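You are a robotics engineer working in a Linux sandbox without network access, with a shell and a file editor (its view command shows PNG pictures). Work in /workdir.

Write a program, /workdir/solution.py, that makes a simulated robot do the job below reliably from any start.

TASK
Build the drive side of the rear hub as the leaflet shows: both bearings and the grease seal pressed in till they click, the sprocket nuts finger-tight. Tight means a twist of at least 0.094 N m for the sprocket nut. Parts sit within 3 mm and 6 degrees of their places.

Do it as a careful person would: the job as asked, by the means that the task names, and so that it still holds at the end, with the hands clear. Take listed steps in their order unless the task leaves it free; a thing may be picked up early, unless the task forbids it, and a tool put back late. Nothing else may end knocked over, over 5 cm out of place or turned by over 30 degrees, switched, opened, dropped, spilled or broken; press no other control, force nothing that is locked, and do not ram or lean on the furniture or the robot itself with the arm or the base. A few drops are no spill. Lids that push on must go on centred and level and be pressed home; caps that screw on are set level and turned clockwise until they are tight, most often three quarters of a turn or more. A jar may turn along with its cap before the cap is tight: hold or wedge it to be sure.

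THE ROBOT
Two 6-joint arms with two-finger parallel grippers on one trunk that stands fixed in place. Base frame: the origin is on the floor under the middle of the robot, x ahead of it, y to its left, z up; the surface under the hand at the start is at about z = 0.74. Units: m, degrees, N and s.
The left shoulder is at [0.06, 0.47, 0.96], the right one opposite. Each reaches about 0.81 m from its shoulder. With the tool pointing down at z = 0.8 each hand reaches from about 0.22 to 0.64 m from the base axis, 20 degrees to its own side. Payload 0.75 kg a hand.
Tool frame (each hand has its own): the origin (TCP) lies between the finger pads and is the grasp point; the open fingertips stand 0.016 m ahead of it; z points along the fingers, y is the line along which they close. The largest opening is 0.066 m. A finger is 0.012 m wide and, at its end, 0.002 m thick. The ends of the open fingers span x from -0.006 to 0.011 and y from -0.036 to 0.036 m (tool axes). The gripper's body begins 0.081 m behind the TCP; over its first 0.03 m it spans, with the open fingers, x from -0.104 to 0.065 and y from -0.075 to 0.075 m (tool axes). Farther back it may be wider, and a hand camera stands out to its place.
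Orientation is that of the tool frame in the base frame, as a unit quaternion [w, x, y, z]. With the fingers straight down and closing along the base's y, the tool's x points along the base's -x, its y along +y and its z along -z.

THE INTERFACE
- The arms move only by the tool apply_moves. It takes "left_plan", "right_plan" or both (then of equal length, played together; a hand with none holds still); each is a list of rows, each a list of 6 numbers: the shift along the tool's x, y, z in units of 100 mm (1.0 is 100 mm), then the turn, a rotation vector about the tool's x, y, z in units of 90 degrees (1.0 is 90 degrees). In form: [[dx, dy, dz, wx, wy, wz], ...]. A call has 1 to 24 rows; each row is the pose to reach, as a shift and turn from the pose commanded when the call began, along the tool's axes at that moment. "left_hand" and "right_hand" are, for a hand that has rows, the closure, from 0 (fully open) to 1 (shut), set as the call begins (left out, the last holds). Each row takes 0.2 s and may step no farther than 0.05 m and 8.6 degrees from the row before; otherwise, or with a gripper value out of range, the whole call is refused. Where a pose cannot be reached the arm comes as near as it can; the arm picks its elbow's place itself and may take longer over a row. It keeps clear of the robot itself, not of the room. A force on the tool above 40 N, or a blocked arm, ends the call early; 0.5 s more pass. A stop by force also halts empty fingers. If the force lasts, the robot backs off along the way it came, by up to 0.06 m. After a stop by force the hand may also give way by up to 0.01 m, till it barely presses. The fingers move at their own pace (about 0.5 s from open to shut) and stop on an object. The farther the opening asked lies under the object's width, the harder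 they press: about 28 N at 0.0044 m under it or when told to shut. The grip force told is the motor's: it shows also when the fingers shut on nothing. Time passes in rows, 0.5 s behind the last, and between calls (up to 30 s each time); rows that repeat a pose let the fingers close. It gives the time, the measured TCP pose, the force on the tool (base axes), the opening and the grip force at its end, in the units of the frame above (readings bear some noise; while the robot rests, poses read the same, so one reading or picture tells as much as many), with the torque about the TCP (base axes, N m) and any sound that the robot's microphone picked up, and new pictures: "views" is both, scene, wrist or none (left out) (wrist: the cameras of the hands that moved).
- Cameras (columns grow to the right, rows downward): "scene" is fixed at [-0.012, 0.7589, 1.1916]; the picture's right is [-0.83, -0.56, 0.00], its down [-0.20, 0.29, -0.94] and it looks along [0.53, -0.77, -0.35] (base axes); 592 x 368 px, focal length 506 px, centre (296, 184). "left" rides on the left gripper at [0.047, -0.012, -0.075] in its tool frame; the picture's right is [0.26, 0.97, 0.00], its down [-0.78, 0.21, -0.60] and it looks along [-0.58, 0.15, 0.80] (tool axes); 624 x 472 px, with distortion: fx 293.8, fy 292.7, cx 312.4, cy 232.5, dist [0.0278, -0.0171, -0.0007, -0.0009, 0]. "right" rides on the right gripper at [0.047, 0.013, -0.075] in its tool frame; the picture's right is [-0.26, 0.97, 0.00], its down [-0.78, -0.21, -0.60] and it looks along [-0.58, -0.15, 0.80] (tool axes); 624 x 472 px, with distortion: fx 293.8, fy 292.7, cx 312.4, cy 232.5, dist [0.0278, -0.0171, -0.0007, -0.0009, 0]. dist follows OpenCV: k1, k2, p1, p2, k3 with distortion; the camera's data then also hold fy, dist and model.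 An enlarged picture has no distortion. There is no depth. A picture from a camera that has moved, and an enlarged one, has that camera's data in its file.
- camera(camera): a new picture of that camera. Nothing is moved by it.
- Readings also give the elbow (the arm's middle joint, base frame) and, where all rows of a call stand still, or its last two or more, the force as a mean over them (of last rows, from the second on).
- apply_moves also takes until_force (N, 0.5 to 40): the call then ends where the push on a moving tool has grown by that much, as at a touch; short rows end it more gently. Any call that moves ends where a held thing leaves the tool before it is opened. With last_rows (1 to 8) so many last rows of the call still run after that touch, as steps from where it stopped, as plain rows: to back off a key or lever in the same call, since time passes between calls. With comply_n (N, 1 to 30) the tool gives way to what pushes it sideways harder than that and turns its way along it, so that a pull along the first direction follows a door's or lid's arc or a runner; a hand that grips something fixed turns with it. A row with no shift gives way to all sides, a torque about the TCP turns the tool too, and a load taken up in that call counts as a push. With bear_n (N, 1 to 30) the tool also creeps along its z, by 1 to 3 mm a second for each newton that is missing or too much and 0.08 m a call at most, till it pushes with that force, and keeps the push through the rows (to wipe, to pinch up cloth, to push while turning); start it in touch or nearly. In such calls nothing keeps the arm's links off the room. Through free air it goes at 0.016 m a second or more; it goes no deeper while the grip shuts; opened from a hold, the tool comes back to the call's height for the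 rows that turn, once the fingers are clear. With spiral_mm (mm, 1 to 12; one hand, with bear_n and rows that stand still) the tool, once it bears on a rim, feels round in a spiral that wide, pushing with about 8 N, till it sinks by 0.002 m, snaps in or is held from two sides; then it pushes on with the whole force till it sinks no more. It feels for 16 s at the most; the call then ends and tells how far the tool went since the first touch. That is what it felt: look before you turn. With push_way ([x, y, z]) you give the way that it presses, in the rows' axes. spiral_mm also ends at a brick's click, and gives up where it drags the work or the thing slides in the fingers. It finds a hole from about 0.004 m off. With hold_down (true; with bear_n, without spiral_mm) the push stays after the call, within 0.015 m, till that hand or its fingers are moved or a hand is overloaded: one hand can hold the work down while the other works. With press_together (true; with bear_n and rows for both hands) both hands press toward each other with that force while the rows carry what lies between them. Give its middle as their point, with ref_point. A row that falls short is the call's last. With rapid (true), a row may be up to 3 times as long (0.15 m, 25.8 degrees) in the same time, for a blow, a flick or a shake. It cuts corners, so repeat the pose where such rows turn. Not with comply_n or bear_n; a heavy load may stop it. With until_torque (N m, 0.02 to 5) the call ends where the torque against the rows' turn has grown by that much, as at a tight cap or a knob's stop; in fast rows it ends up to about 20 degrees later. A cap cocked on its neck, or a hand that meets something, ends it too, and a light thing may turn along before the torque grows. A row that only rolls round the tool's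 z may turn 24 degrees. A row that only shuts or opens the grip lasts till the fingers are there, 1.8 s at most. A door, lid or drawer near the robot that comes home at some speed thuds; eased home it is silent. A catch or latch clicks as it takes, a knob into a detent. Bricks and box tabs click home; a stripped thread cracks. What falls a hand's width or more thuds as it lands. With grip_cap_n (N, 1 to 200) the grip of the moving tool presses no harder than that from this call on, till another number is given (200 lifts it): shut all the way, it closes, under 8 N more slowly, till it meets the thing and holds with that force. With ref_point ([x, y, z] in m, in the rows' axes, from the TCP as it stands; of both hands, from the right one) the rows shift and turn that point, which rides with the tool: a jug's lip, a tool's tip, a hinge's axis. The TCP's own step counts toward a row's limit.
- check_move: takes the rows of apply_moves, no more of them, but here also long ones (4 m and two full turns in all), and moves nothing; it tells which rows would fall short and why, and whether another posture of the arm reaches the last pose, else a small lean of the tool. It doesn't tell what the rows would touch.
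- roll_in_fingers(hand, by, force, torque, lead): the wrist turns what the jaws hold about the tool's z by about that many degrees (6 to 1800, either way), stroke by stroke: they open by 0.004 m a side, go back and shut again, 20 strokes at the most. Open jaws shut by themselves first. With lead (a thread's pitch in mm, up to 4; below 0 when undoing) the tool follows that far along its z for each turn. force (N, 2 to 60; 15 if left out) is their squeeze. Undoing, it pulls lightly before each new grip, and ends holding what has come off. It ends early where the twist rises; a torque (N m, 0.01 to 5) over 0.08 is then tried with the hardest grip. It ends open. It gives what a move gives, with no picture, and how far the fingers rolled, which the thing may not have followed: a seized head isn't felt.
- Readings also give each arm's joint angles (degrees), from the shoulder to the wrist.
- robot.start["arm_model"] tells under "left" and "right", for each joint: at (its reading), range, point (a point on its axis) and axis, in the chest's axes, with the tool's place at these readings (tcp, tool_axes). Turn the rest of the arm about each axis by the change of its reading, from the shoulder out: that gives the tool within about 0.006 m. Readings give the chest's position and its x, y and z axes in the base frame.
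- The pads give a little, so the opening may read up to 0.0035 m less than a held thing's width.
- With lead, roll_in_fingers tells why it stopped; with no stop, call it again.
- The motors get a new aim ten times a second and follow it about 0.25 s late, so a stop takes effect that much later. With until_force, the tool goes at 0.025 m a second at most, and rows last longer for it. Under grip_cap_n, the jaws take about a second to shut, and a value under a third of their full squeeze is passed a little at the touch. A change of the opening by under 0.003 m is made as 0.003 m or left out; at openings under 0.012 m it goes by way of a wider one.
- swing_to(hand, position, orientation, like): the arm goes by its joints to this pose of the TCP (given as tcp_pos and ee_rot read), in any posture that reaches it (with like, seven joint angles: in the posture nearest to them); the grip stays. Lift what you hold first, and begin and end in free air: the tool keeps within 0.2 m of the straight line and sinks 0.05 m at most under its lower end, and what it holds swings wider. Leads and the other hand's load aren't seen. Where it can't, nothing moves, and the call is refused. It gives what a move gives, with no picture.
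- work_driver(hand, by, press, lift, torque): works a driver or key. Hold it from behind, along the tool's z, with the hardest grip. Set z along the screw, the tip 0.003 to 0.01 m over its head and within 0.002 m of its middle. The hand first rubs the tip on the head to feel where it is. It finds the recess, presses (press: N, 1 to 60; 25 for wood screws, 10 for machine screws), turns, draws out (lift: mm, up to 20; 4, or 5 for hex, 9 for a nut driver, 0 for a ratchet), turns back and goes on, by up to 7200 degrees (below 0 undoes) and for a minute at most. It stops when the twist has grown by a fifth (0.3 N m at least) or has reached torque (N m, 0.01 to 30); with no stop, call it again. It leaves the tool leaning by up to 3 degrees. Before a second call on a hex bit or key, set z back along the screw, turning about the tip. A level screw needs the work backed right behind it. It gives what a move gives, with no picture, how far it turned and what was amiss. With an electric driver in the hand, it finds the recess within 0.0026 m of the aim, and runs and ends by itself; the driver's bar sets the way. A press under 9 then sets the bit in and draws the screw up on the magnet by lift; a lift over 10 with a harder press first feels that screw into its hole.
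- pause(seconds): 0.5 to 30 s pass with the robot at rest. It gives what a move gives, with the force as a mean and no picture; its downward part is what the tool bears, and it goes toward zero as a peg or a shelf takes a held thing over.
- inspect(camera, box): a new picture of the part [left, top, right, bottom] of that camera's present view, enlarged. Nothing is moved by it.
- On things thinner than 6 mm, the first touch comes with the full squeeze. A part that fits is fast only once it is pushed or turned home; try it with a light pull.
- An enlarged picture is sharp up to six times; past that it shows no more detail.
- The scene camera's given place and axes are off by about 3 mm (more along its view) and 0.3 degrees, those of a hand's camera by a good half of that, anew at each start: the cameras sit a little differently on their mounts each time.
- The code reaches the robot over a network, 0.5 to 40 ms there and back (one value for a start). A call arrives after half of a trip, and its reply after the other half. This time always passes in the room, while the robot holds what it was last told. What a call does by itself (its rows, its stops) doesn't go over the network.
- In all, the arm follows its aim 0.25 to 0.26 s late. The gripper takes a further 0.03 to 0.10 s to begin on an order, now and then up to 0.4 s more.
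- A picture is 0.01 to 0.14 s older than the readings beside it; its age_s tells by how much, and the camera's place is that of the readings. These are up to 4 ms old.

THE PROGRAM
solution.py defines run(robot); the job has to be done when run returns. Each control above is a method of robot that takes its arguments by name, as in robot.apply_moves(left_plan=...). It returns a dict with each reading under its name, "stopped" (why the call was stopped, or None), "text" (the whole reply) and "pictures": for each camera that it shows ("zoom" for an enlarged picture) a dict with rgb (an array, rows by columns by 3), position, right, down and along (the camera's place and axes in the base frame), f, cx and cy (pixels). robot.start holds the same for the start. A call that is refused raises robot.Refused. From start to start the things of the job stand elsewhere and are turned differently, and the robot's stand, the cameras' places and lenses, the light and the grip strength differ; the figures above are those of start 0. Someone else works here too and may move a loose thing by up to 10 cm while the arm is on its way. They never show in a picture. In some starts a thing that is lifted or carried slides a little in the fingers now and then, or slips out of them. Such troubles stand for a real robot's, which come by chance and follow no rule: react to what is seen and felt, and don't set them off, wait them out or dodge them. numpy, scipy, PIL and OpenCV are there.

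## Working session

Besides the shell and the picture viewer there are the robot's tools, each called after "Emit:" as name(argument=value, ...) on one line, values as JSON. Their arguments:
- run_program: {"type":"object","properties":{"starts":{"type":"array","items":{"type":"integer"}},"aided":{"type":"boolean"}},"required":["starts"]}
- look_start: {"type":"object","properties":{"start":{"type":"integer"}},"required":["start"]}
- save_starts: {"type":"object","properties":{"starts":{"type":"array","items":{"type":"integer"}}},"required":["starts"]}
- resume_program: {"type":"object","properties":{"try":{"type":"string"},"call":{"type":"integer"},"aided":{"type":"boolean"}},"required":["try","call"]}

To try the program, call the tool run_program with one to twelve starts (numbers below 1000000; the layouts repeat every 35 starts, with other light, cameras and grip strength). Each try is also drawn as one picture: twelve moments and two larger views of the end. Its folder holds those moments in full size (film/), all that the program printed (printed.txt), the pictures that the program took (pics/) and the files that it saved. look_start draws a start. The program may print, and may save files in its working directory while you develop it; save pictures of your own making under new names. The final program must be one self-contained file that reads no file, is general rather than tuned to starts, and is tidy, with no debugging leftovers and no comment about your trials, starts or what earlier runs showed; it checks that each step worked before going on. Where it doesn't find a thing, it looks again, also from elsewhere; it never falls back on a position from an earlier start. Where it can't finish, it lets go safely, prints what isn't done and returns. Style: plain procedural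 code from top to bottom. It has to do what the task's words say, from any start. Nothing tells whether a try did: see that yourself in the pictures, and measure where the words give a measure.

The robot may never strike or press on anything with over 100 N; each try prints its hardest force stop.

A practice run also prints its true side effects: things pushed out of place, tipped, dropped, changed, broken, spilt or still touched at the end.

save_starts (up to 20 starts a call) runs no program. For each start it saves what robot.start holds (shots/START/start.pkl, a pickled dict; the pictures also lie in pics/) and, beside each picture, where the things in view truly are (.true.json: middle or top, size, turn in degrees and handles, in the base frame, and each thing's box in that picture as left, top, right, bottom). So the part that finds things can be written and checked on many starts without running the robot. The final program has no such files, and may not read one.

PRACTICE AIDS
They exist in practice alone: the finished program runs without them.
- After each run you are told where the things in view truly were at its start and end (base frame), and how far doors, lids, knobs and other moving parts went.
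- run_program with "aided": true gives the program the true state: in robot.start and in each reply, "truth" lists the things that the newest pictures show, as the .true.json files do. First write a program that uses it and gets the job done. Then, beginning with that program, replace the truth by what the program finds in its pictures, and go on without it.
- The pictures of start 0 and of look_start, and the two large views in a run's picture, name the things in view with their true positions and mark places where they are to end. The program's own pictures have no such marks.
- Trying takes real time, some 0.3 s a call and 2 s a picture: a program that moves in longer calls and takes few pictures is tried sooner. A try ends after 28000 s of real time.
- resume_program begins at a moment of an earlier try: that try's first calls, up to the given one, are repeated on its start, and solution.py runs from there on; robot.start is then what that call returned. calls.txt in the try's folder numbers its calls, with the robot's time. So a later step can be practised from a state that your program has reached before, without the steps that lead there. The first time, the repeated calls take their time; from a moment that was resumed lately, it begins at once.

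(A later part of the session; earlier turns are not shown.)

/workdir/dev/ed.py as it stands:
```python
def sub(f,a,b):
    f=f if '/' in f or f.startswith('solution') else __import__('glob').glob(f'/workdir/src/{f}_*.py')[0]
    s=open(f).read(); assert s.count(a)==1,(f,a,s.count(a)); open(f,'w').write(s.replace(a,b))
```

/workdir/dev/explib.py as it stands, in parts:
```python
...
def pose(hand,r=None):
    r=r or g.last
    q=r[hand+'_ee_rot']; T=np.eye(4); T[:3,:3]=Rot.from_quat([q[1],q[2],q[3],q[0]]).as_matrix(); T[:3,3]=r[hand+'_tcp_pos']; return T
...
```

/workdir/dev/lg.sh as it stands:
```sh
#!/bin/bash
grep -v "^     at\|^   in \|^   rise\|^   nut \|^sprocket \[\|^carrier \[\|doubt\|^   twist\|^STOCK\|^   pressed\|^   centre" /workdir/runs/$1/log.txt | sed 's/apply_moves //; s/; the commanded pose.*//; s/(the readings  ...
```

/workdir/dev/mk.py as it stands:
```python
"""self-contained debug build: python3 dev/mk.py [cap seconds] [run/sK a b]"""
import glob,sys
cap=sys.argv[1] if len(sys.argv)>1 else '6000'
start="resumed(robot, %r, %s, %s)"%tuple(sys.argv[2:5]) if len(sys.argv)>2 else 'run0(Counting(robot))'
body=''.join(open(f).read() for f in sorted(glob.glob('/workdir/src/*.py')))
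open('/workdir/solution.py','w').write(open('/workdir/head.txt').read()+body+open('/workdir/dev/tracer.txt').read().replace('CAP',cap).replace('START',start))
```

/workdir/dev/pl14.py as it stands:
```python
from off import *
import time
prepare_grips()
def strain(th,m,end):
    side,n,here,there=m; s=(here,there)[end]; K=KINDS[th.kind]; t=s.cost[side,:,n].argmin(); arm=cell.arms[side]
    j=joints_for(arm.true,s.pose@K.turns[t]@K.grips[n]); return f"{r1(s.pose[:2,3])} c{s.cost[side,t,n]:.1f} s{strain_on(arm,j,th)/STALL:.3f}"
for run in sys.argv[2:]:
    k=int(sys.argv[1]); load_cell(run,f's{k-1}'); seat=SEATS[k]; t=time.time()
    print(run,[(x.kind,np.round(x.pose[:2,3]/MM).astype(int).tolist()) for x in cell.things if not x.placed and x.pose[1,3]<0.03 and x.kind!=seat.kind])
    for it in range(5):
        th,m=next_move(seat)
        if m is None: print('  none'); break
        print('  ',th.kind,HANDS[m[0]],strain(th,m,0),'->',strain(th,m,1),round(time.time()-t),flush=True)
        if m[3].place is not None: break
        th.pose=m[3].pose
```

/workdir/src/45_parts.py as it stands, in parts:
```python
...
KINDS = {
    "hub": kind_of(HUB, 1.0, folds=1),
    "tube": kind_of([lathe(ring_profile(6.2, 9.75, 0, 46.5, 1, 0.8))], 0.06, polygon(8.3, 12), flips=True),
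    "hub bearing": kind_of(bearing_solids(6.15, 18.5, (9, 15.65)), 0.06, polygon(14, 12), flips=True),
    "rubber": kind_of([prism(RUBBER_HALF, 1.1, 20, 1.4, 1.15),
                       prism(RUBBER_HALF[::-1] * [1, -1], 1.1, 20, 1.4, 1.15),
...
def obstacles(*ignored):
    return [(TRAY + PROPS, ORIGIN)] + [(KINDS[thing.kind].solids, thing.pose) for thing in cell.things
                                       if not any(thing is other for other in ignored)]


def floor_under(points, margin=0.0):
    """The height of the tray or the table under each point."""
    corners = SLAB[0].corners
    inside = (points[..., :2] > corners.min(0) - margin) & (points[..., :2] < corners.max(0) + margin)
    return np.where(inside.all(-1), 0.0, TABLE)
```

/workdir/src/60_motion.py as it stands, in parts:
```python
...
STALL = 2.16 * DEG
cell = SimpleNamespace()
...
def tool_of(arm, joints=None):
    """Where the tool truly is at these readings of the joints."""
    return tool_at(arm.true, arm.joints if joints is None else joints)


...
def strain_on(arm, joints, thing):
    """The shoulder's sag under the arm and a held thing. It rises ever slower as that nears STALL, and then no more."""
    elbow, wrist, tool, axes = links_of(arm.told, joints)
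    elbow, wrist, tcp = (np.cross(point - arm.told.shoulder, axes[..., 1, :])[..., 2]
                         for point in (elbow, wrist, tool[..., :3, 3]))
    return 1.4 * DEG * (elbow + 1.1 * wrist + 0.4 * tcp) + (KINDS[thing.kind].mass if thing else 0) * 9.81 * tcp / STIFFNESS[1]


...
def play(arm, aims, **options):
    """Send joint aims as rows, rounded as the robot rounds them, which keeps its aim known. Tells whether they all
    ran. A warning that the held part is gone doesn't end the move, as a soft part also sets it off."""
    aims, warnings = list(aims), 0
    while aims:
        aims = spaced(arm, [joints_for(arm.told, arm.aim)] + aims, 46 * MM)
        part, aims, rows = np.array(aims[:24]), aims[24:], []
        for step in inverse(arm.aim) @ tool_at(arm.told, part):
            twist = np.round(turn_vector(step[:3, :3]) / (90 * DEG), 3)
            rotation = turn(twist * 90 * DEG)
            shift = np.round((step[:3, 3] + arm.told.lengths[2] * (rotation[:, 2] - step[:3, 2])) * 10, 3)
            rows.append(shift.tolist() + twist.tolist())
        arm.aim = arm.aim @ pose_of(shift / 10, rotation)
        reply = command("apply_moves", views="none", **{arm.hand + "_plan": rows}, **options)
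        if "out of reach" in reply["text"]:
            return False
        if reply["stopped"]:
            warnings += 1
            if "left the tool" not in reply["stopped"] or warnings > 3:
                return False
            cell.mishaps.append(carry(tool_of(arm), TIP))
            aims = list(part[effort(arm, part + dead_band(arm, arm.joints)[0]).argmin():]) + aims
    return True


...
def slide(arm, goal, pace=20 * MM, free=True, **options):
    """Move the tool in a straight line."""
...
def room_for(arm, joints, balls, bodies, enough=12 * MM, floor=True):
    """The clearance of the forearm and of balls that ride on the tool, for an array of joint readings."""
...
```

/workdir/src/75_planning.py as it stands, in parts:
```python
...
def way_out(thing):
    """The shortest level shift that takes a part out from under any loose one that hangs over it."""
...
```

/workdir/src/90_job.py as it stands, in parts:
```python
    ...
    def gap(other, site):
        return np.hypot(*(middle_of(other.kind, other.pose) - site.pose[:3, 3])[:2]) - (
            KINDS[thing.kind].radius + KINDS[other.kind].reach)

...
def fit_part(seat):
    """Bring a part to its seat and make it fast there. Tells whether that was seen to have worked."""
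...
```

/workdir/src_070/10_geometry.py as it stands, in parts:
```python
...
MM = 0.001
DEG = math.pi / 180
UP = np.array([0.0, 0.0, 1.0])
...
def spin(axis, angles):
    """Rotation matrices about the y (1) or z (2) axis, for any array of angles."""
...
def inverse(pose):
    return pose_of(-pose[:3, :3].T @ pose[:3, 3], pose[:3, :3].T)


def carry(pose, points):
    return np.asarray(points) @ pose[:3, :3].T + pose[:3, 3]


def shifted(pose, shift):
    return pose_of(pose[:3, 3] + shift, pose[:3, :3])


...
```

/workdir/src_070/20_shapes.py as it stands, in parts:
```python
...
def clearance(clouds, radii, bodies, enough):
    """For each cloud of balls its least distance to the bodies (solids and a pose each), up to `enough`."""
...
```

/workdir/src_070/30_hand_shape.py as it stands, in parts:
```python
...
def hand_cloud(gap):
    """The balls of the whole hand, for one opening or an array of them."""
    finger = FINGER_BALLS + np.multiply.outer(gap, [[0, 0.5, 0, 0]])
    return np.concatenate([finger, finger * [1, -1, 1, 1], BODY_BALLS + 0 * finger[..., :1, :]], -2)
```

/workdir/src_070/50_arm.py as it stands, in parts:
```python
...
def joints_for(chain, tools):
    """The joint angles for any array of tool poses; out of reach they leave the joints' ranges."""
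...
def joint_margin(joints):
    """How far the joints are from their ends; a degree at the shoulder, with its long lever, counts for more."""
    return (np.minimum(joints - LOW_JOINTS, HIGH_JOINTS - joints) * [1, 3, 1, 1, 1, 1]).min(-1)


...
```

Emit:
resume_program(try="070_start25", call=297)

```text
start 25: the program ran to its end; ended at 575 s after 59 calls; force stops 0; side effects: none; picture: runs/071_start25/film.png
truly, at the start (base frame, m): distance tube middle [0.66, 0.185, 0.772], turned -90.0 degrees; sealing ring middle [0.65, 0.35, 0.765], turned -90.0 degrees; cush rubber middle [0.419, 0.151, 0.759], turned 15.0 degrees; cush rubber middle [0.589, 0.261, 0.759], turned -88.0 degrees; cush rubber middle [0.491, 0.258, 0.759], turned 105.0 degrees; cush rubber middle [0.71, 0.223, 0.755], turned -16.0 degrees; flanged sleeve middle [0.45, 0.402, 0.756], turned 79.0 degrees; sprocket carrier middle [0.677, -0.122, 0.769], turned 81.0 degrees; axle collar middle [0.44, -0.006, 0.759], turned -110.0 degrees; rear sprocket middle [0.473, -0.22, 0.762], turned -90.0 degrees; hub bearing middle [0.546, 0.196, 0.755], turned 142.0 degrees; carrier bearing middle [0.709, -0.257, 0.752], turned -151.0 degrees; grease seal middle [0.522, -0.274, 0.753], turned -26.0 degrees; sprocket nut middle [0.394, 0.312, 0.754], turned 152.0 degrees; sprocket nut middle [0.476, 0.184, 0.754], turned 125.0 degrees; sprocket nut middle [0.396, 0.015, 0.754], turned 42.0 degrees
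truly, at the end (base frame, m): distance tube middle [0.58, 0.05, 0.798], turned -105.0 degrees; sealing ring middle [0.65, 0.35, 0.765], turned -90.0 degrees; cush rubber middle [0.623, 0.051, 0.819], turned -1.0 degrees; cush rubber middle [0.535, 0.05, 0.819], turned -180.0 degrees; cush rubber middle [0.579, 0.094, 0.819], turned 90.0 degrees; cush rubber middle [0.579, 0.006, 0.819], turned -90.0 degrees; flanged sleeve middle [0.45, 0.402, 0.756], turned 79.0 degrees; sprocket carrier middle [0.677, -0.122, 0.769], turned 81.0 degrees; axle collar middle [0.44, -0.006, 0.759], turned -110.0 degrees; rear sprocket middle [0.473, -0.22, 0.762], turned -90.0 degrees; hub bearing middle [0.58, 0.05, 0.828], turned 72.0 degrees; carrier bearing middle [0.709, -0.257, 0.752], turned -151.0 degrees; grease seal middle [0.522, -0.274, 0.753], turned -26.0 degrees; sprocket nut middle [0.394, 0.312, 0.754], turned 152.0 degrees; sprocket nut middle [0.476, 0.184, 0.754], turned 126.0 degrees; sprocket nut middle [0.396, 0.015, 0.754], turned 42.0 degrees
real 54 done 1 | DONE rubber sim 574 real 54 call 356 f22
```

```bash
cd /workdir; python3 dev/mk.py 1500 068_start42/s7 8 9
```

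```text
(no output)
```

Emit:
resume_program(try="068_start42", call=396)

```text
start 42: the program ran to its end; ended at 884 s after 177 calls; force stops 17, the hardest at 40 N; side effects: none; picture: runs/072_start42/film.png
truly, at the start (base frame, m): distance tube middle [0.5, 0.465, 0.772], turned -2.0 degrees; sealing ring middle [0.65, 0.45, 0.765], turned -90.0 degrees; cush rubber middle [0.565, 0.293, 0.759], turned -106.0 degrees; cush rubber middle [0.379, 0.268, 0.755], turned -3.0 degrees; cush rubber middle [0.587, 0.487, 0.759], turned -5.0 degrees; cush rubber middle [0.429, 0.511, 0.759], turned 68.0 degrees; flanged sleeve middle [0.428, 0.185, 0.756], turned 43.0 degrees; sprocket carrier middle [0.625, -0.035, 0.769], turned -90.0 degrees; axle collar middle [0.452, 0.278, 0.759], turned 133.0 degrees; rear sprocket middle [0.473, -0.12, 0.762], turned -90.0 degrees; hub bearing middle [0.659, 0.32, 0.755], turned -179.0 degrees; carrier bearing middle [0.5, -0.004, 0.755], turned 46.0 degrees; grease seal middle [0.618, -0.174, 0.753], turned -74.0 degrees; sprocket nut middle [0.456, 0.053, 0.754], turned -148.0 degrees; sprocket nut middle [0.396, 0.375, 0.754], turned 81.0 degrees; sprocket nut middle [0.532, 0.417, 0.754], turned 24.0 degrees
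truly, at the end (base frame, m): distance tube middle [0.58, 0.15, 0.798], turned -93.0 degrees; sealing ring middle [0.58, 0.15, 0.83], turned -69.0 degrees; cush rubber middle [0.58, 0.195, 0.819], turned 90.0 degrees; cush rubber middle [0.58, 0.105, 0.819], turned -91.0 degrees; cush rubber middle [0.535, 0.15, 0.819], turned 180.0 degrees; cush rubber middle [0.625, 0.15, 0.819], turned 0.0 degrees; flanged sleeve middle [0.58, 0.15, 0.841], turned 73.0 degrees; sprocket carrier middle [0.58, 0.15, 0.837], turned -90.0 degrees; axle collar middle [0.452, 0.278, 0.759], turned 133.0 degrees; rear sprocket middle [0.473, -0.12, 0.762], turned -90.0 degrees; hub bearing middle [0.58, 0.15, 0.828], turned 163.0 degrees; carrier bearing middle [0.579, -0.127, 0.755], turned 5.0 degrees; grease seal middle [0.618, -0.174, 0.753], turned -74.0 degrees; sprocket nut middle [0.439, 0.118, 0.754], turned -120.0 degrees; sprocket nut middle [0.396, 0.375, 0.754], turned 81.0 degrees; sprocket nut middle [0.532, 0.417, 0.754], turned 24.0 degrees
real 231 done 1 | DONE carrier sim 883 real 231 call 573 f20
```

```bash
cd /workdir; cat runs/072_start42/log.txt | sed 's/apply_moves //; s/; the commanded pose.*//; s/(the readings are from after the stop)//; s/the force on the tool passed its limit at/FORCE/; s/  */ /g; s/\. / /g; s/\.\]/]/g; s/\[ /[/g' | cut -c1-210
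```

```text
== nut left [-124 -97 0] t 0 -> [-142 -32 0] t 0 cost 0.2 0.2 tilt 12 12 w 13.0 rise 0
 doubt nut 0.82 [-142 -33 5] -> nut 0.9 [-142 -33 5]
 refound ['nut [-142, -33, 5] t0 0.90'] sim 670 real 27 call 422 f3
== carrier bearing right [-81 -154 0] t 0 -> [-1 -271 0] t 0 cost 0.3 0.3 tilt 27 27 w 40.00000000000001 rise 0
 doubt carrier bearing 0.86 [2 -269 6] -> carrier bearing 0.95 [2 -269 6]
 refound ['carrier bearing [2, -269, 6] t0 0.95'] sim 710 real 58 call 447 f6
== carrier right [45 -185 0] t 0 -> [-146 -131 0] t 0 cost 26.6 0.9 tilt 45 45 w 53.8 rise 0
 !! 459 stopped in row 16 (right hand): FORCE 40 N 
 at ['follow', 'slide', 'pick_up', 'move_part', 'fit_part', 'fit_part'] right [0.6138, -0.0436, 0.7931] [34.6, 60.2, 0.0, 53.3, 25.0, 26.0, 141.5] [-8.2, -4.7, 0.6] 0.0532
 !! 462 stopped in row 9 (right hand): FORCE 40 N 
 at ['follow', 'travel', 'put_on_tray', 'move_part', 'fit_part', 'fit_part'] right [0.6121, -0.0437, 0.7933] [34.6, 60.0, 0.0, 53.5, 24.6, 26.3, 142.2] [-7.6, -5.1, -0.1] 0.0532
 !! 464 stopped in row 14 (right hand): FORCE 40 N 
 at ['follow', 'slide', 'travel', 'put_on_tray', 'move_part', 'fit_part'] right [0.6109, -0.0445, 0.7938] [34.7, 59.8, 0.0, 53.4, 23.3, 27.2, 143.7] [-7.4, -4.5, 0.2] 0.0532
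 !! 466 stopped in row 10 (right hand): FORCE 40 N 
 at ['follow', 'travel', 'put_on_tray', 'move_part', 'fit_part', 'fit_part'] right [0.6095, -0.0455, 0.7929] [34.7, 59.7, 0.0, 53.5, 22.9, 27.8, 144.3] [-5.8, -3.6, -0.7] 0.0534
 !! 468 stopped in row 8 (right hand): FORCE 40 N 
 at ['follow', 'slide', 'travel', 'put_on_tray', 'move_part', 'fit_part'] right [0.6084, -0.0455, 0.7926] [34.7, 59.6, 0.0, 53.8, 23.3, 27.7, 144.1] [-9.6, -4.9, -0.6] 0.0534
 !! 470 stopped in row 10 (right hand): FORCE 40 N 
 at ['follow', 'travel', 'put_on_tray', 'move_part', 'fit_part', 'fit_part'] right [0.6072, -0.0461, 0.7935] [34.6, 59.5, 0.0, 53.5, 23.1, 28.8, 144.7] [-9.1, -5.4, 0.4] 0.0534
 !! 472 stopped in row 14 (right hand): FORCE 40 N 
 at ['follow', 'slide', 'travel', 'put_on_tray', 'move_part', 'fit_part'] right [0.6054, -0.0474, 0.7936] [34.6, 59.3, 0.0, 53.4, 22.3, 29.9, 145.6] [-8.2, -5.5, -0.3] 0.0532
 !! 474 stopped in row 7 (right hand): FORCE 40 N 
 at ['follow', 'travel', 'put_on_tray', 'move_part', 'fit_part', 'fit_part'] right [0.6037, -0.048, 0.7942] [34.6, 59.2, 0.0, 53.1, 21.8, 31.1, 146.4] [-3.5, -1.4, -1.2] 0.0532
 !! 476 stopped in row 12 (right hand): FORCE 40 N 
 at ['follow', 'slide', 'travel', 'put_on_tray', 'move_part', 'fit_part'] right [0.6016, -0.0484, 0.794] [34.7, 59.1, 0.0, 53.3, 21.6, 31.7, 146.5] [-9.6, -5.6, -0.2] 0.0532
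 !! 478 stopped in row 6 (right hand): FORCE 40 N 
 at ['follow', 'travel', 'put_on_tray', 'move_part', 'fit_part', 'fit_part'] right [0.6, -0.0489, 0.7949] [34.6, 59.0, 0.0, 52.9, 21.2, 33.0, 147.5] [-8.0, -4.9, 0.4] 0.0532
 !! 480 stopped in row 13 (right hand): FORCE 40 N 
 at ['follow', 'slide', 'travel', 'put_on_tray', 'move_part', 'fit_part'] right [0.5953, -0.05, 0.7952] [34.7, 58.7, 0.0, 52.7, 20.4, 35.1, 149.3] [-9.3, -7.1, -0.3] 0.0532
 !! 482 stopped in row 7 (right hand): FORCE 40 N 
 at ['follow', 'travel', 'put_on_tray', 'move_part', 'fit_part', 'fit_part'] right [0.5929, -0.0512, 0.7964] [34.7, 58.6, 0.0, 52.1, 19.7, 37.0, 150.6] [-2.1, -1.3, -0.9] 0.0532
 !! 484 stopped in row 9 (right hand): FORCE 40 N 
 at ['follow', 'slide', 'travel', 'put_on_tray', 'move_part', 'fit_part'] right [0.5904, -0.0527, 0.7974] [34.7, 58.4, 0.0, 52.0, 19.1, 38.5, 152.0] [-7.2, -4.5, -1.6] 0.0532
 !! 486 stopped in row 7 (right hand): FORCE 40 N 
 at ['follow', 'travel', 'put_on_tray', 'move_part', 'fit_part', 'fit_part'] right [0.588, -0.0541, 0.7988] [34.7, 58.2, 0.0, 51.7, 18.7, 40.0, 153.1] [-8.9, -6.2, -0.4] 0.0532
 !! 488 stopped in row 5 (right hand): FORCE 40 N 
 at ['follow', 'slide', 'travel', 'put_on_tray', 'move_part', 'fit_part'] right [0.5859, -0.054, 0.7995] [34.7, 58.1, 0.0, 51.5, 19.1, 40.9, 153.2] [-2.1, -3.0, -1.4] 0.0532
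 !! 490 stopped in row 7 (right hand): FORCE 40 N 
 at ['follow', 'travel', 'put_on_tray', 'move_part', 'fit_part', 'fit_part'] right [0.5825, -0.0553, 0.8005] [34.7, 58.0, 0.0, 51.1, 18.7, 42.8, 154.3] [-8.3, -5.6, -1.0] 0.0532
 !! 492 stopped in row 5 (right hand): FORCE 40 N 
 at ['follow', 'slide', 'travel', 'put_on_tray', 'move_part', 'fit_part'] right [0.5789, -0.0559, 0.802] [34.7, 57.9, 0.0, 50.7, 18.9, 44.6, 155.1] [-11.9, -7.2, -0.4] 0.0532
 doubt carrier bearing 0.87 [-1 -277 6] -> carrier bearing 0.86 [-2 -277 6]
 refound ['carrier [-1, -200, 21] t1 0.93', 'carrier bearing [-2, -277, 6] t0 0.86'] sim 796 real 163 call 513 f9
== carrier right [-1 -200 1] t 1 -> [-146 -131 0] t 0 cost 3.1 0.9 tilt 44 45 w 53.8 rise 0
 refound ['carrier [-144, -131, 20] t0 0.90'] sim 832 real 190 call 538 f12
== carrier left [-145 -131 0] t 0 -> [0 0 69] t 0 cost 0.2 0.3 tilt 18 18 w 53.8 rise 0
 in [0.5 -0.6 -0.9] [-0.9 2.5 -8.4] 6.0
 rise 0.4 -1.5
 seen carrier 0.94 1014 [0.5 -0.3 1.2 0 -0.1 0.1]
DONE carrier sim 883 real 231 call 573 f20
```

```bash
cd /workdir/dev; export OMP_NUM_THREADS=1; cat >> ../src/75_planning.py <<'EOF'


def way_near(arm, thing):
    """The level shift over the tray that most eases a shoulder which could hardly lift a gripped part where it is."""
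    points, ways = carry(thing.pose, KINDS[thing.kind].skin), spin(2, np.arange(0, 360, 10) * DEG)[:, :, 0]
    best, least = np.zeros(3), strain_on(arm, arm.joints, thing)
    for length in np.arange(5, 71, 5) * MM if least > 0.895 * STALL else ():
        if least > 0.88 * STALL and len(ways):
            joints = joints_for(arm.true, np.array([shifted(tool_of(arm), way * length) for way in ways]))
            clouds, bodies = points + ways[:, None] * length, obstacles(thing)
            clear = ((clearance(clouds, np.zeros(len(points)), bodies, 3 * MM) > 2 * MM) & (joint_margin(joints) > 2 * DEG)
                     & ((clouds[..., 2] - floor_under(clouds)).min(1) > -1.5 * MM)
                     & (room_for(arm, joints, hand_cloud(arm.gap), bodies) > 2 * MM))
            ways, strains = ways[clear], strain_on(arm, joints[clear], thing)
            if clear.any() and strains.min() < least:
                best, least = ways[strains.argmin()] * length, strains.min()
    return best
EOF
python3 - <<'EOF'
from ed import sub
sub('80','''    arm.held, arm.grasp = thing, inverse(tool_of(arm)) @ thing.pose
    arm.grasp[1, 3], thing.taken_at, cell.mishaps, cell.clicks = inverse(grasp)[1, 3], tool, [], 0
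    if way_out(thing).any():
        slide(arm, shifted(tool_of(arm), way_out(thing) + UP * 0.5 * MM), pace=4 * MM, free=False)
''','''    arm.grasp = inverse(tool_of(arm)) @ thing.pose
    arm.grasp[1, 3], thing.taken_at, cell.mishaps, cell.clicks = inverse(grasp)[1, 3], tool, [], 0
    shift = way_near(arm, thing) if thing.kind == "carrier" else way_out(thing)
    if shift.any():
        print('   shift', np.round(shift / MM), round(strain_on(arm, arm.joints, thing) / STALL, 3))  #D
        slide(arm, shifted(tool_of(arm), shift + UP * 0.5 * MM), pace=3 * MM, free=False)
        print('   shifted', round(strain_on(arm, arm.joints, thing) / STALL, 3), np.round(arm.wrench[:3]), np.round((tool_of(arm) - tool)[:3, 3] / MM))  #D
    arm.held = thing
''')
sub('90','''            sites = [site for site in sites if gap(SimpleNamespace(kind=other.kind, pose=site.pose), moves[0][3]) > 25 * MM]
''','''            for site in sites:
                moved = SimpleNamespace(kind=other.kind, pose=site.pose)
                site.cost += np.inf if gap(moved, moves[0][3]) < 25 * MM else 6 * (gap(moved, moves[0][2]) < 60 * MM)
''')
EOF
python3 pl14.py 8 068_start42 070_start23 070_start24 068_start38; cd ..;  python3 dev/mk.py 1500 068_start42/s7 8 9
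```

```text
068_start42 [('sprocket', [-108, -270]), ('seal', [37, -324]), ('carrier bearing', [-81, -154]), ('nut', [-124, -97]), ('nut', [-179, -8])]
   nut left [-124.3, -97.4] c0.2 s0.716 -> [-142.2, -32.3] c0.2 s0.658 1
   carrier bearing right [-80.6, -154.3] c0.3 s0.774 -> [-20.9, -341.0] c0.3 s0.713 3
   carrier right [44.6, -185.3] c26.7 s0.949 -> [-145.8, -130.9] c0.9 s0.868 4
   carrier left [-145.8, -130.9] c0.2 s0.837 -> [0.0, 0.0] c0.2 s0.866 4
070_start23 [('sprocket', [-107, -269]), ('carrier bearing', [103, -296]), ('seal', [-181, -177]), ('nut', [-130, -92]), ('nut', [-145, 28])]
   nut left [-130.3, -92.4] c0.2 s0.729 -> [-172.2, -32.3] c0.2 s0.655 2
   seal left [-180.6, -177.1] c0.3 s0.743 -> [-161.4, 88.5] c0.2 s0.516 5
   carrier right [44.5, -185.3] c0.5 s0.872 -> [-145.8, -130.9] c0.5 s0.820 5
   carrier left [-145.8, -130.9] c0.2 s0.857 -> [0.0, 0.0] c0.2 s0.854 5
070_start24 [('sprocket', [-107, -271]), ('carrier bearing', [65, -336]), ('nut', [-99, -113]), ('seal', [-141, -162]), ('nut', [-212, -107]), ('nut', [-189, -48]), ('nut', [-148, 8])]
   seal left [-141.4, -162.4] c0.3 s0.744 -> [-161.4, 68.5] c0.3 s0.513 2
   nut left [-99.1, -113.0] c0.2 s0.737 -> [-152.2, -32.3] c0.2 s0.669 5
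   nut left [-212.4, -107.2] c0.2 s0.673 -> [-122.2, -22.3] c0.2 s0.658 7
   carrier right [44.8, -186.0] c0.6 s0.871 -> [-145.8, -130.9] c0.6 s0.825 8
   carrier left [-145.8, -130.9] c0.2 s0.857 -> [0.0, 0.0] c0.2 s0.853 8
068_start38 [('sprocket', [-107, -270]), ('carrier bearing', [132, -310]), ('seal', [-59, -184]), ('nut', [-106, -107]), ('nut', [-190, -75])]
   nut left [-106.0, -106.9] c0.2 s0.733 -> [-172.2, -32.3] c0.2 s0.653 2
   nut left [-189.5, -75.4] c0.2 s0.678 -> [-132.2, -32.3] c0.2 s0.681 4
   carrier right [48.1, -165.6] c1.5 s0.882 -> [-145.8, -130.9] c0.7 s0.789 5
   carrier left [-145.8, -130.9] c0.2 s0.861 -> [0.0, 0.0] c0.2 s0.843 5
```

Emit:
resume_program(try="068_start42", call=396)

```text
start 42: the program ran to its end; ended at 813 s after 122 calls; force stops 0; side effects: none; picture: runs/073_start42/film.png
truly, at the start (base frame, m): distance tube middle [0.5, 0.465, 0.772], turned -2.0 degrees; sealing ring middle [0.65, 0.45, 0.765], turned -90.0 degrees; cush rubber middle [0.565, 0.293, 0.759], turned -106.0 degrees; cush rubber middle [0.379, 0.268, 0.755], turned -3.0 degrees; cush rubber middle [0.587, 0.487, 0.759], turned -5.0 degrees; cush rubber middle [0.429, 0.511, 0.759], turned 68.0 degrees; flanged sleeve middle [0.428, 0.185, 0.756], turned 43.0 degrees; sprocket carrier middle [0.625, -0.035, 0.769], turned -90.0 degrees; axle collar middle [0.452, 0.278, 0.759], turned 133.0 degrees; rear sprocket middle [0.473, -0.12, 0.762], turned -90.0 degrees; hub bearing middle [0.659, 0.32, 0.755], turned -179.0 degrees; carrier bearing middle [0.5, -0.004, 0.755], turned 46.0 degrees; grease seal middle [0.618, -0.174, 0.753], turned -74.0 degrees; sprocket nut middle [0.456, 0.053, 0.754], turned -148.0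 degrees; sprocket nut middle [0.396, 0.375, 0.754], turned 81.0 degrees; sprocket nut middle [0.532, 0.417, 0.754], turned 24.0 degrees
truly, at the end (base frame, m): sealing ring middle [0.58, 0.15, 0.83], turned -69.0 degrees; cush rubber middle [0.58, 0.195, 0.819], turned 90.0 degrees; cush rubber middle [0.579, 0.105, 0.819], turned -90.0 degrees; cush rubber middle [0.535, 0.15, 0.819], turned -180.0 degrees; cush rubber middle [0.625, 0.15, 0.819], turned 0.0 degrees; flanged sleeve middle [0.58, 0.15, 0.841], turned 73.0 degrees; sprocket carrier middle [0.58, 0.15, 0.837], turned -180.0 degrees; axle collar middle [0.452, 0.278, 0.759], turned 133.0 degrees; rear sprocket middle [0.473, -0.12, 0.762], turned -90.0 degrees; hub bearing middle [0.58, 0.15, 0.828], turned 163.0 degrees; carrier bearing middle [0.561, -0.19, 0.755], turned 61.0 degrees; grease seal middle [0.618, -0.174, 0.753], turned -74.0 degrees; sprocket nut middle [0.439, 0.118, 0.754], turned -120.0 degrees; sprocket nut middle [0.396, 0.375, 0.754], turned 81.0 degrees; sprocket nut middle [0.532, 0.417, 0.754], turned 24.0 degrees; rear hub middle [0.58, 0.15, 0.813], turned -90.0 degrees
real 139 done 1 | DONE carrier sim 813 real 139 call 518 f17
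```

```bash
cd /workdir; cat > dev/lg2.sh <<'EOF'
#!/bin/bash
sed 's/apply_moves //; s/; the commanded pose.*//; s/(the readings are from after the stop)//; s/the force on the tool passed its limit at/FORCE/; s/stopped in //; s/, .fit_part.*\] \([lr]\)/] \1/; s/  */ /g; s/\. / /g; s/\.\]/]/g; s/\[ /[/g' | cut -c1-${1:-190}
EOF
chmod +x dev/lg2.sh; dev/lg2.sh < runs/073_start42/log.txt
```

```text
== nut left [-124 -97 0] t 0 -> [-142 -32 0] t 0 cost 0.2 0.2 tilt 12 12 w 13.0 rise 0
 doubt nut 0.83 [-141 -32 5] -> nut 0.92 [-142 -33 5]
 refound ['nut [-142, -33, 5] t0 0.92'] sim 669 real 26 call 421 f3
== carrier bearing right [-81 -154 0] t 0 -> [-21 -341 0] t 0 cost 0.3 0.3 tilt 27 27 w 40.00000000000001 rise 0
 doubt carrier bearing 0.87 [-20 -340 6] -> carrier bearing 0.89 [-20 -340 6]
 refound ['carrier bearing [-20, -340, 6] t0 0.89'] sim 706 real 53 call 451 f6
== carrier right [45 -185 0] t 0 -> [-146 -131 0] t 0 cost 26.6 0.9 tilt 45 45 w 53.8 rise 0
 shift [-19 -52 0] 0.95
 shifted 0.882 [11 6 -9] [-21 -47 1]
 refound ['carrier [-145, -129, 20] t0 0.91'] sim 750 real 91 call 479 f9
== carrier left [-145 -129 0] t 0 -> [0 0 69] t 0 cost 0.2 0.3 tilt 18 18 w 53.8 rise 0
 in [-0.1 -0.5 0.2] [-1.5 2.6 -7.2] 6.0
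 rise 0.5 -1.5
 seen carrier 0.94 1016 [0.4 -0.2 0.8 -0.1 -0.3 0.3]
DONE carrier sim 813 real 139 call 518 f17
```

```bash
cd /workdir; for s in 20 21 23 24 26 27 28 29 30 31; do echo "--- $s"; dev/lg.sh 070_start$s 120 | grep -B1 -A1 "FAILED\|NOT HOME\|unseen\|free\|thud\|reach" | grep -v "^--\|FORCE\|LEFT" | head -14; done
```

```text
--- 20
== O-ring left [70 300 14] t 0 -> [0 0 80] t 0 cost 2.3 2.8
 PICK FAILED 11.7 False
 refound ['O-ring [70, 300, 15] t0 1.00'] call 332 f47
--- 21
DONE rubber call 323 f54
== free rubber [-201 205 6] ('left', (0.0405851713895391, 0.0)) None
 refound ['rubber [-147, -7, 10] t0 0.94'] call 346 f69
== screw right [-6 -50] 60 60 tilt 33 bank 0 toe 3.0
FAILED nut call 2068 f224
Not done: nut, nut
--- 23
 SET DOWN FAILED 0.0
 refound ['carrier [-17, -154, 20] t0 0.97'] call 439 f116
 SET DOWN FAILED 53.1
--- 24
 seen O-ring 0.78 78 [-0.5 0.7 -0.3 5.3 3.7 -0 ]
 NOT HOME
 seen O-ring 0.98 131 [-0.1 0.1 1 -1.4 3.8 -0.1]
 PICK FAILED 0.0 True
 refound ['sprocket [-94, -277, 13] t0 0.88'] call 670 f151
--- 26
DONE rubber call 329 f47
== free rubber [83 181 10] ('left', (0.0537030066341217, 0.0)) None
 refound ['rubber [-132, 38, 10] t0 0.96'] call 359 f62
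--- 27
== collar right [-115 1 62] t 75 -> [0 0 100] t 0 cost 1.0 3.5
 PICK FAILED 66.1 False
 refound ['collar [-149, -72, -150] t13 0.72'] call 609 f137
== free collar [-149 -72 -150] None None
 refound ['collar [-91, -4, 38] t76 0.70'] call 666 f137
== collar right [-101 -3 36] t 76 -> [0 0 100] t 0 cost 2.1 3.5
 PICK FAILED 66.1 False
 refound ['collar [-166, 52, 12] t90 0.80'] call 691 f141
DONE nut call 1266 f183
== free nut [129 147 -4] ('left', (0.013252199163532041, -0.01)) None
 refound ['nut [-171, -4, 5] t0 0.87'] call 1298 f186
--- 28
== rubber left [-73 275 0] t 0 -> [-44 -0 61] t 0 cost 0.3 2.0
 PICK FAILED 66.0 False
 refound ['rubber [-75, 213, 10] t0 0.96'] call 218 f29
--- 29
--- 30
--- 31
DONE rubber call 448 f60
== free O-ring [72 300 16] ('left', (0.0526012274023675, 0.0)) None
 refound ['O-ring [72, 300, 17] t0 1.00'] call 470 f61
== free O-ring [72 300 17] ('left', (0.05259357724211669, 0.0)) ('left', ([-0.2, 1 , 0 ]), ([-17., 66., 48., -13., 44., 
 refound ['O-ring [69, 304, 17] t0 0.97'] call 482 f62
== free O-ring [69 304 17] ('left', (0.05248940675584449, 0.0)) None
 refound ['O-ring [68, 304, 18] t0 1.00'] call 501 f63
== free O-ring [68 304 18] ('left', (0.052583802180714234, 0.0)) ('left', ([-0.5, 0.9, 0 ]), ([-28., 69., 46., 35., 52.,
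 refound ['O-ring [69, 306, 23] t12 0.76'] call 516 f64
== O-ring left [69 306 22] t 12 -> [0 0 80] t 0 cost 1.5 19.3
 PICK FAILED 12.0 False
 refound ['O-ring [69, 304, 20] t29 0.97'] call 543 f65
 SET DOWN FAILED 0.0
 refound ['O-ring [6, -3, 85] t14 0.86'] call 583 f67
```

```bash
cd /workdir; for s in 20 21 22 23 24 25 26 27 28 29 30 31; do awk -v s=$s '/^== /{k=$2; if($2=="carrier"&&$3=="bearing")k="cb"; n=0} /^   in /{n++; if(n>=3)m[k]=n} /^   pressed/{p[k]++} /^STOCK/{st=$0} END{printf "%s ",s; for(x in m) printf "in:%s=%d ",x,m[x]; for(x in p) if(p[x]>1) printf "press:%s=%d ",x,p[x]; print "|",st}' runs/070_start$s/log.txt; done
```

```text
20 press:seal=2 | STOCK True missing [] sim 298 real 1069 call 127 f0
21 in:sprocket=7 in:O-ring=3 | STOCK True missing [] sim 309 real 1109 call 135 f0
22 | STOCK True missing [] sim 271 real 983 call 113 f0
23 in:sprocket=3 | STOCK True missing [] sim 280 real 1051 call 126 f0
24 in:sprocket=4 | STOCK True missing [] sim 280 real 1003 call 118 f0
25 | STOCK True missing [] sim 296 real 1049 call 127 f0
26 in:sprocket=7 press:cb=5 | STOCK True missing [] sim 302 real 1094 call 127 f0
27 | STOCK True missing [] sim 314 real 1062 call 132 f0
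28 | STOCK True missing [] sim 254 real 915 call 109 f0
29 in:seal=3 | STOCK True missing [] sim 283 real 1012 call 117 f0
30 in:sprocket=3 in:seal=3 | STOCK True missing [] sim 297 real 1060 call 128 f0
31 in:sprocket=4 | STOCK True missing [] sim 274 real 1025 call 122 f0
```

```bash
cd /workdir; sed -n '/== free O-ring/,/DONE O-ring/p' runs/070_start31/log.txt | dev/lg2.sh 150 | tail -22; echo; sed -n '/DONE seal/,/DONE collar/p' runs/070_start27/log.txt | dev/lg2.sh 150; echo;  sed -n '/DONE carrier sim/,/DONE carrier bearing/p' runs/070_start26/log.txt | dev/lg2.sh 150;  sed -n '/DONE collar/,/DONE sprocket/p' runs/070_start2[16]/log.txt | dev/lg2.sh 150; sed -n '/== O-ring/,/DONE O-ring/p' runs/070_start24/log.txt | dev/lg2.sh 150
```

```text
 refound ['O-ring [68, 304, 18] t0 1.00'] sim 833 real 1496 call 501 f63
== free O-ring [68 304 18] ('left', (0.052583802180714234, 0.0)) ('left', array([-0.5, 0.9, 0 ]), array([-28., 69., 46., 35., 52., 109]))
 doubt O-ring 0.83 [69 304 17] -> O-ring 0.76 [69 306 23]
 refound ['O-ring [69, 306, 23] t12 0.76'] sim 860 real 1517 call 516 f64
== O-ring left [69 306 22] t 12 -> [0 0 80] t 0 cost 1.5 19.3 tilt 49 45 w 4.0 rise 8
 PICK FAILED 12.0 False
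 refound ['O-ring [69, 304, 20] t29 0.97'] sim 891 real 1558 call 543 f65
== O-ring left [70 303 19] t 29 -> [0 0 80] t 0 cost 2.1 20.0 tilt 42 45 w 4.0 rise 8
 !! 558 row 1 (left hand): the held thing left the tool
 SET DOWN FAILED 0.0
 doubt O-ring 0.86 [7 -3 84] -> O-ring 0.86 [6 -3 85]
 refound ['O-ring [6, -3, 85] t14 0.86'] sim 950 real 1618 call 583 f67
== O-ring right [6 -2 83] t 14 -> [0 0 80] t 0 cost 1.6 2.7 tilt 26 30 w 4.0 rise 6
 PICK FAILED 12.2 False
 refound ['O-ring [8, -2, 85] t9 1.00'] sim 970 real 1648 call 598 f68
== O-ring right [7 -2 83] t 9 -> [0 0 80] t 0 cost 2.2 3.0 tilt 25 30 w 4.0 rise 6
 in [0.2 1.1 0.5] [-0.4 0.3 0.1] 3.5
 rise 8.1 4.5
 seen O-ring 0.98 173 [0.5 1.1 3.1 -7 2.2 0.1]
 pressed 7 [1.2 3.9 2.8 1.6 0.2 -0.7]
 seen O-ring 1.0 166 [0.1 0.1 -0.3 -0.8 1.3 0 ]
DONE O-ring sim 1048 real 1760 call 657 f85

DONE seal sim 895 real 1619 call 551 f130
== collar left [-222 283 3] t 90 -> [-158 59 12] t 90 cost 0.3 1.3 tilt 3 3 w 24.0 rise 0
 doubt collar 0.68 [-100 5 62] -> collar 0.63 [-105 1 64]
 refound ['collar [-105, 1, 64] t75 0.63'] sim 946 real 1698 call 582 f133
== collar right [-115 1 62] t 75 -> [0 0 100] t 0 cost 1.0 3.5 tilt 17 66 w 24.0 rise 2
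 PICK FAILED 66.1 False
 doubt collar 0.72 [-149 -72 -150] -> collar 0.72 [-149 -72 -150]
 refound ['collar [-149, -72, -150] t13 0.72'] sim 969 real 1824 call 609 f137
== free collar [-149 -72 -150] None None
 doubt collar 0.84 [-81 -21 24] -> carrier bearing 0.78 [-88 -22 20]
 doubt collar 0.76 [-92 -2 37] -> collar 0.7 [-91 -4 38]
 refound ['collar [-91, -4, 38] t76 0.70'] sim 1134 real 2024 call 666 f137
== collar right [-101 -3 36] t 76 -> [0 0 100] t 0 cost 2.1 3.5 tilt 38 66 w 24.0 rise 2
 PICK FAILED 66.1 False
 doubt collar 0.71 [-84 -13 59] -> collar 0.33 [-90 -9 60]
 doubt collar 0.68 [-164 54 12] -> collar 0.8 [-166 52 12]
 refound ['collar [-166, 52, 12] t90 0.80'] sim 1186 real 2098 call 691 f141
== collar right [-174 47 12] t 90 -> [0 0 100] t 0 cost 1.9 2.0 tilt 36 54 w 24.0 rise 2
 in [-0.8 0.2 -1.8] [-0.6 -0.4 -5.5] 6.0
 rise 1.1 0.5
 seen collar 0.99 178 [0.1 0.3 1.6 -0 -0 -0 ]
DONE collar sim 1226 real 2137 call 718 f148

DONE carrier sim 838 real 1589 call 513 f98
== carrier bearing right [126 -327 -2] t 21 -> [0 0 89] t 0 cost 0.9 3.4 tilt 32 51 w 40.00000000000001 rise 16
 in [0.4 -0.2 -0.5] [0.4 -0.5 -3 ] 4.1
 rise 15.5 14.5
 seen carrier bearing 0.99 351 [-0.3 0.3 1.8 0.2 0.2 -0 ]
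 pressed 28 [0.8 4 -1 -1.1 -2.2 0.1]
 seen carrier bearing 0.97 379 [-0.2 0.2 1.7 0.3 -0 -0 ]
 pressed 28 [2.2 2.8 -1.2 -1.1 -2.4 0.2]
 seen carrier bearing 0.95 382 [-0.1 0.1 1.9 0.2 -0.1 -0 ]
 pressed 28 [4 1.9 -1 -1.2 -2.8 0.3]
 seen carrier bearing 0.96 381 [-0.3 0.2 1.8 0.3 0.1 -0 ]
 pressed 28 [1.8 3.3 -1.3 -1 -2.3 0.4]
 seen carrier bearing 0.93 377 [-0.1 -0 1.8 -0.2 0 -0 ]
 !! 635 heard: snap
 pressed 16 [2.1 1.5 -0.5 -0.6 -1.6 0.2]
 seen carrier bearing 0.93 414 [-0.1 -0 0.7 0 0.1 -0 ]
DONE carrier bearing sim 950 real 1763 call 640 f122
DONE collar sim 956 real 1783 call 622 f165
== sprocket right [-107 -270 10] t 0 -> [-0 0 91] t 0 cost 0.2 2.8 tilt 21 21 w 44.5 rise 22
 in [0.5 1.3 1.4] [0.5 1.3 1.4] -1.1
 in [1.5 1.8 3.1] [1.5 1.8 3.1] -1.1
 in [-1 -0.4 -1.3] [-1 -0.4 -1.3] -1.1
 in [-1.2 0 -0.8] [-1.1 0 -0.7] -1.1
 in [0.8 1.5 -0.9] [0.8 1.4 -1 ] -1.1
 in [1.4 0.5 -0.9] [1.4 0.5 -1 ] -1.1
 in [-0 -0.3 -1.1] [-0.1 -0.3 -1.1] -1.1
 rise 18.3 20.5
 seen sprocket 0.99 304 [0.1 -0 -0.3 0.1 0.2 0.1]
DONE sprocket sim 1041 real 1897 call 715 f191
DONE collar sim 1058 real 1905 call 723 f140
== sprocket right [-107 -270 10] t 0 -> [0 0 91] t 0 cost 0.5 3.3 tilt 33 33 w 44.5 rise 22
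 in [1.4 1 0.1] [1.4 1 0.1] -0.8
 in [0.7 0.1 0.6] [0.7 0.1 0.6] -0.8
 in [0.5 1.1 0.4] [0.5 1.1 0.4] -0.8
 in [0.5 0.8 1.6] [0.5 0.8 1.6] -0.8
 in [0.2 1.6 1.3] [0.2 1.6 1.3] -0.8
 in [1.4 0.3 0.4] [1.4 0.2 0.4] -0.8
 in [0.8 0.4 0.3] [0.8 0.4 0.3] -0.8
 rise 19.9 20.5
 seen sprocket 0.99 377 [-0.1 0 0.2 0.2 0.1 0 ]
DONE sprocket sim 1135 real 2010 call 806 f166
== O-ring left [70 301 14] t 0 -> [0 0 80] t 0 cost 1.5 1.6 tilt 20 20 w 4.0 rise 6
 in [-1.2 0.6 -1.9] [-1.9 0.7 -2.6] 3.5
 rise 5.4 4.5
 seen O-ring 0.78 78 [-0.5 0.7 -0.3 5.3 3.7 -0 ]
 NOT HOME
 seen O-ring 0.98 131 [-0.1 0.1 1 -1.4 3.8 -0.1]
 pressed 7 [-0.8 2.5 0.1 0 0.6 0.7]
 seen O-ring 0.95 107 [0.2 -0 -0.7 -0.1 0.1 0 ]
DONE O-ring sim 695 real 1451 call 405 f93
```

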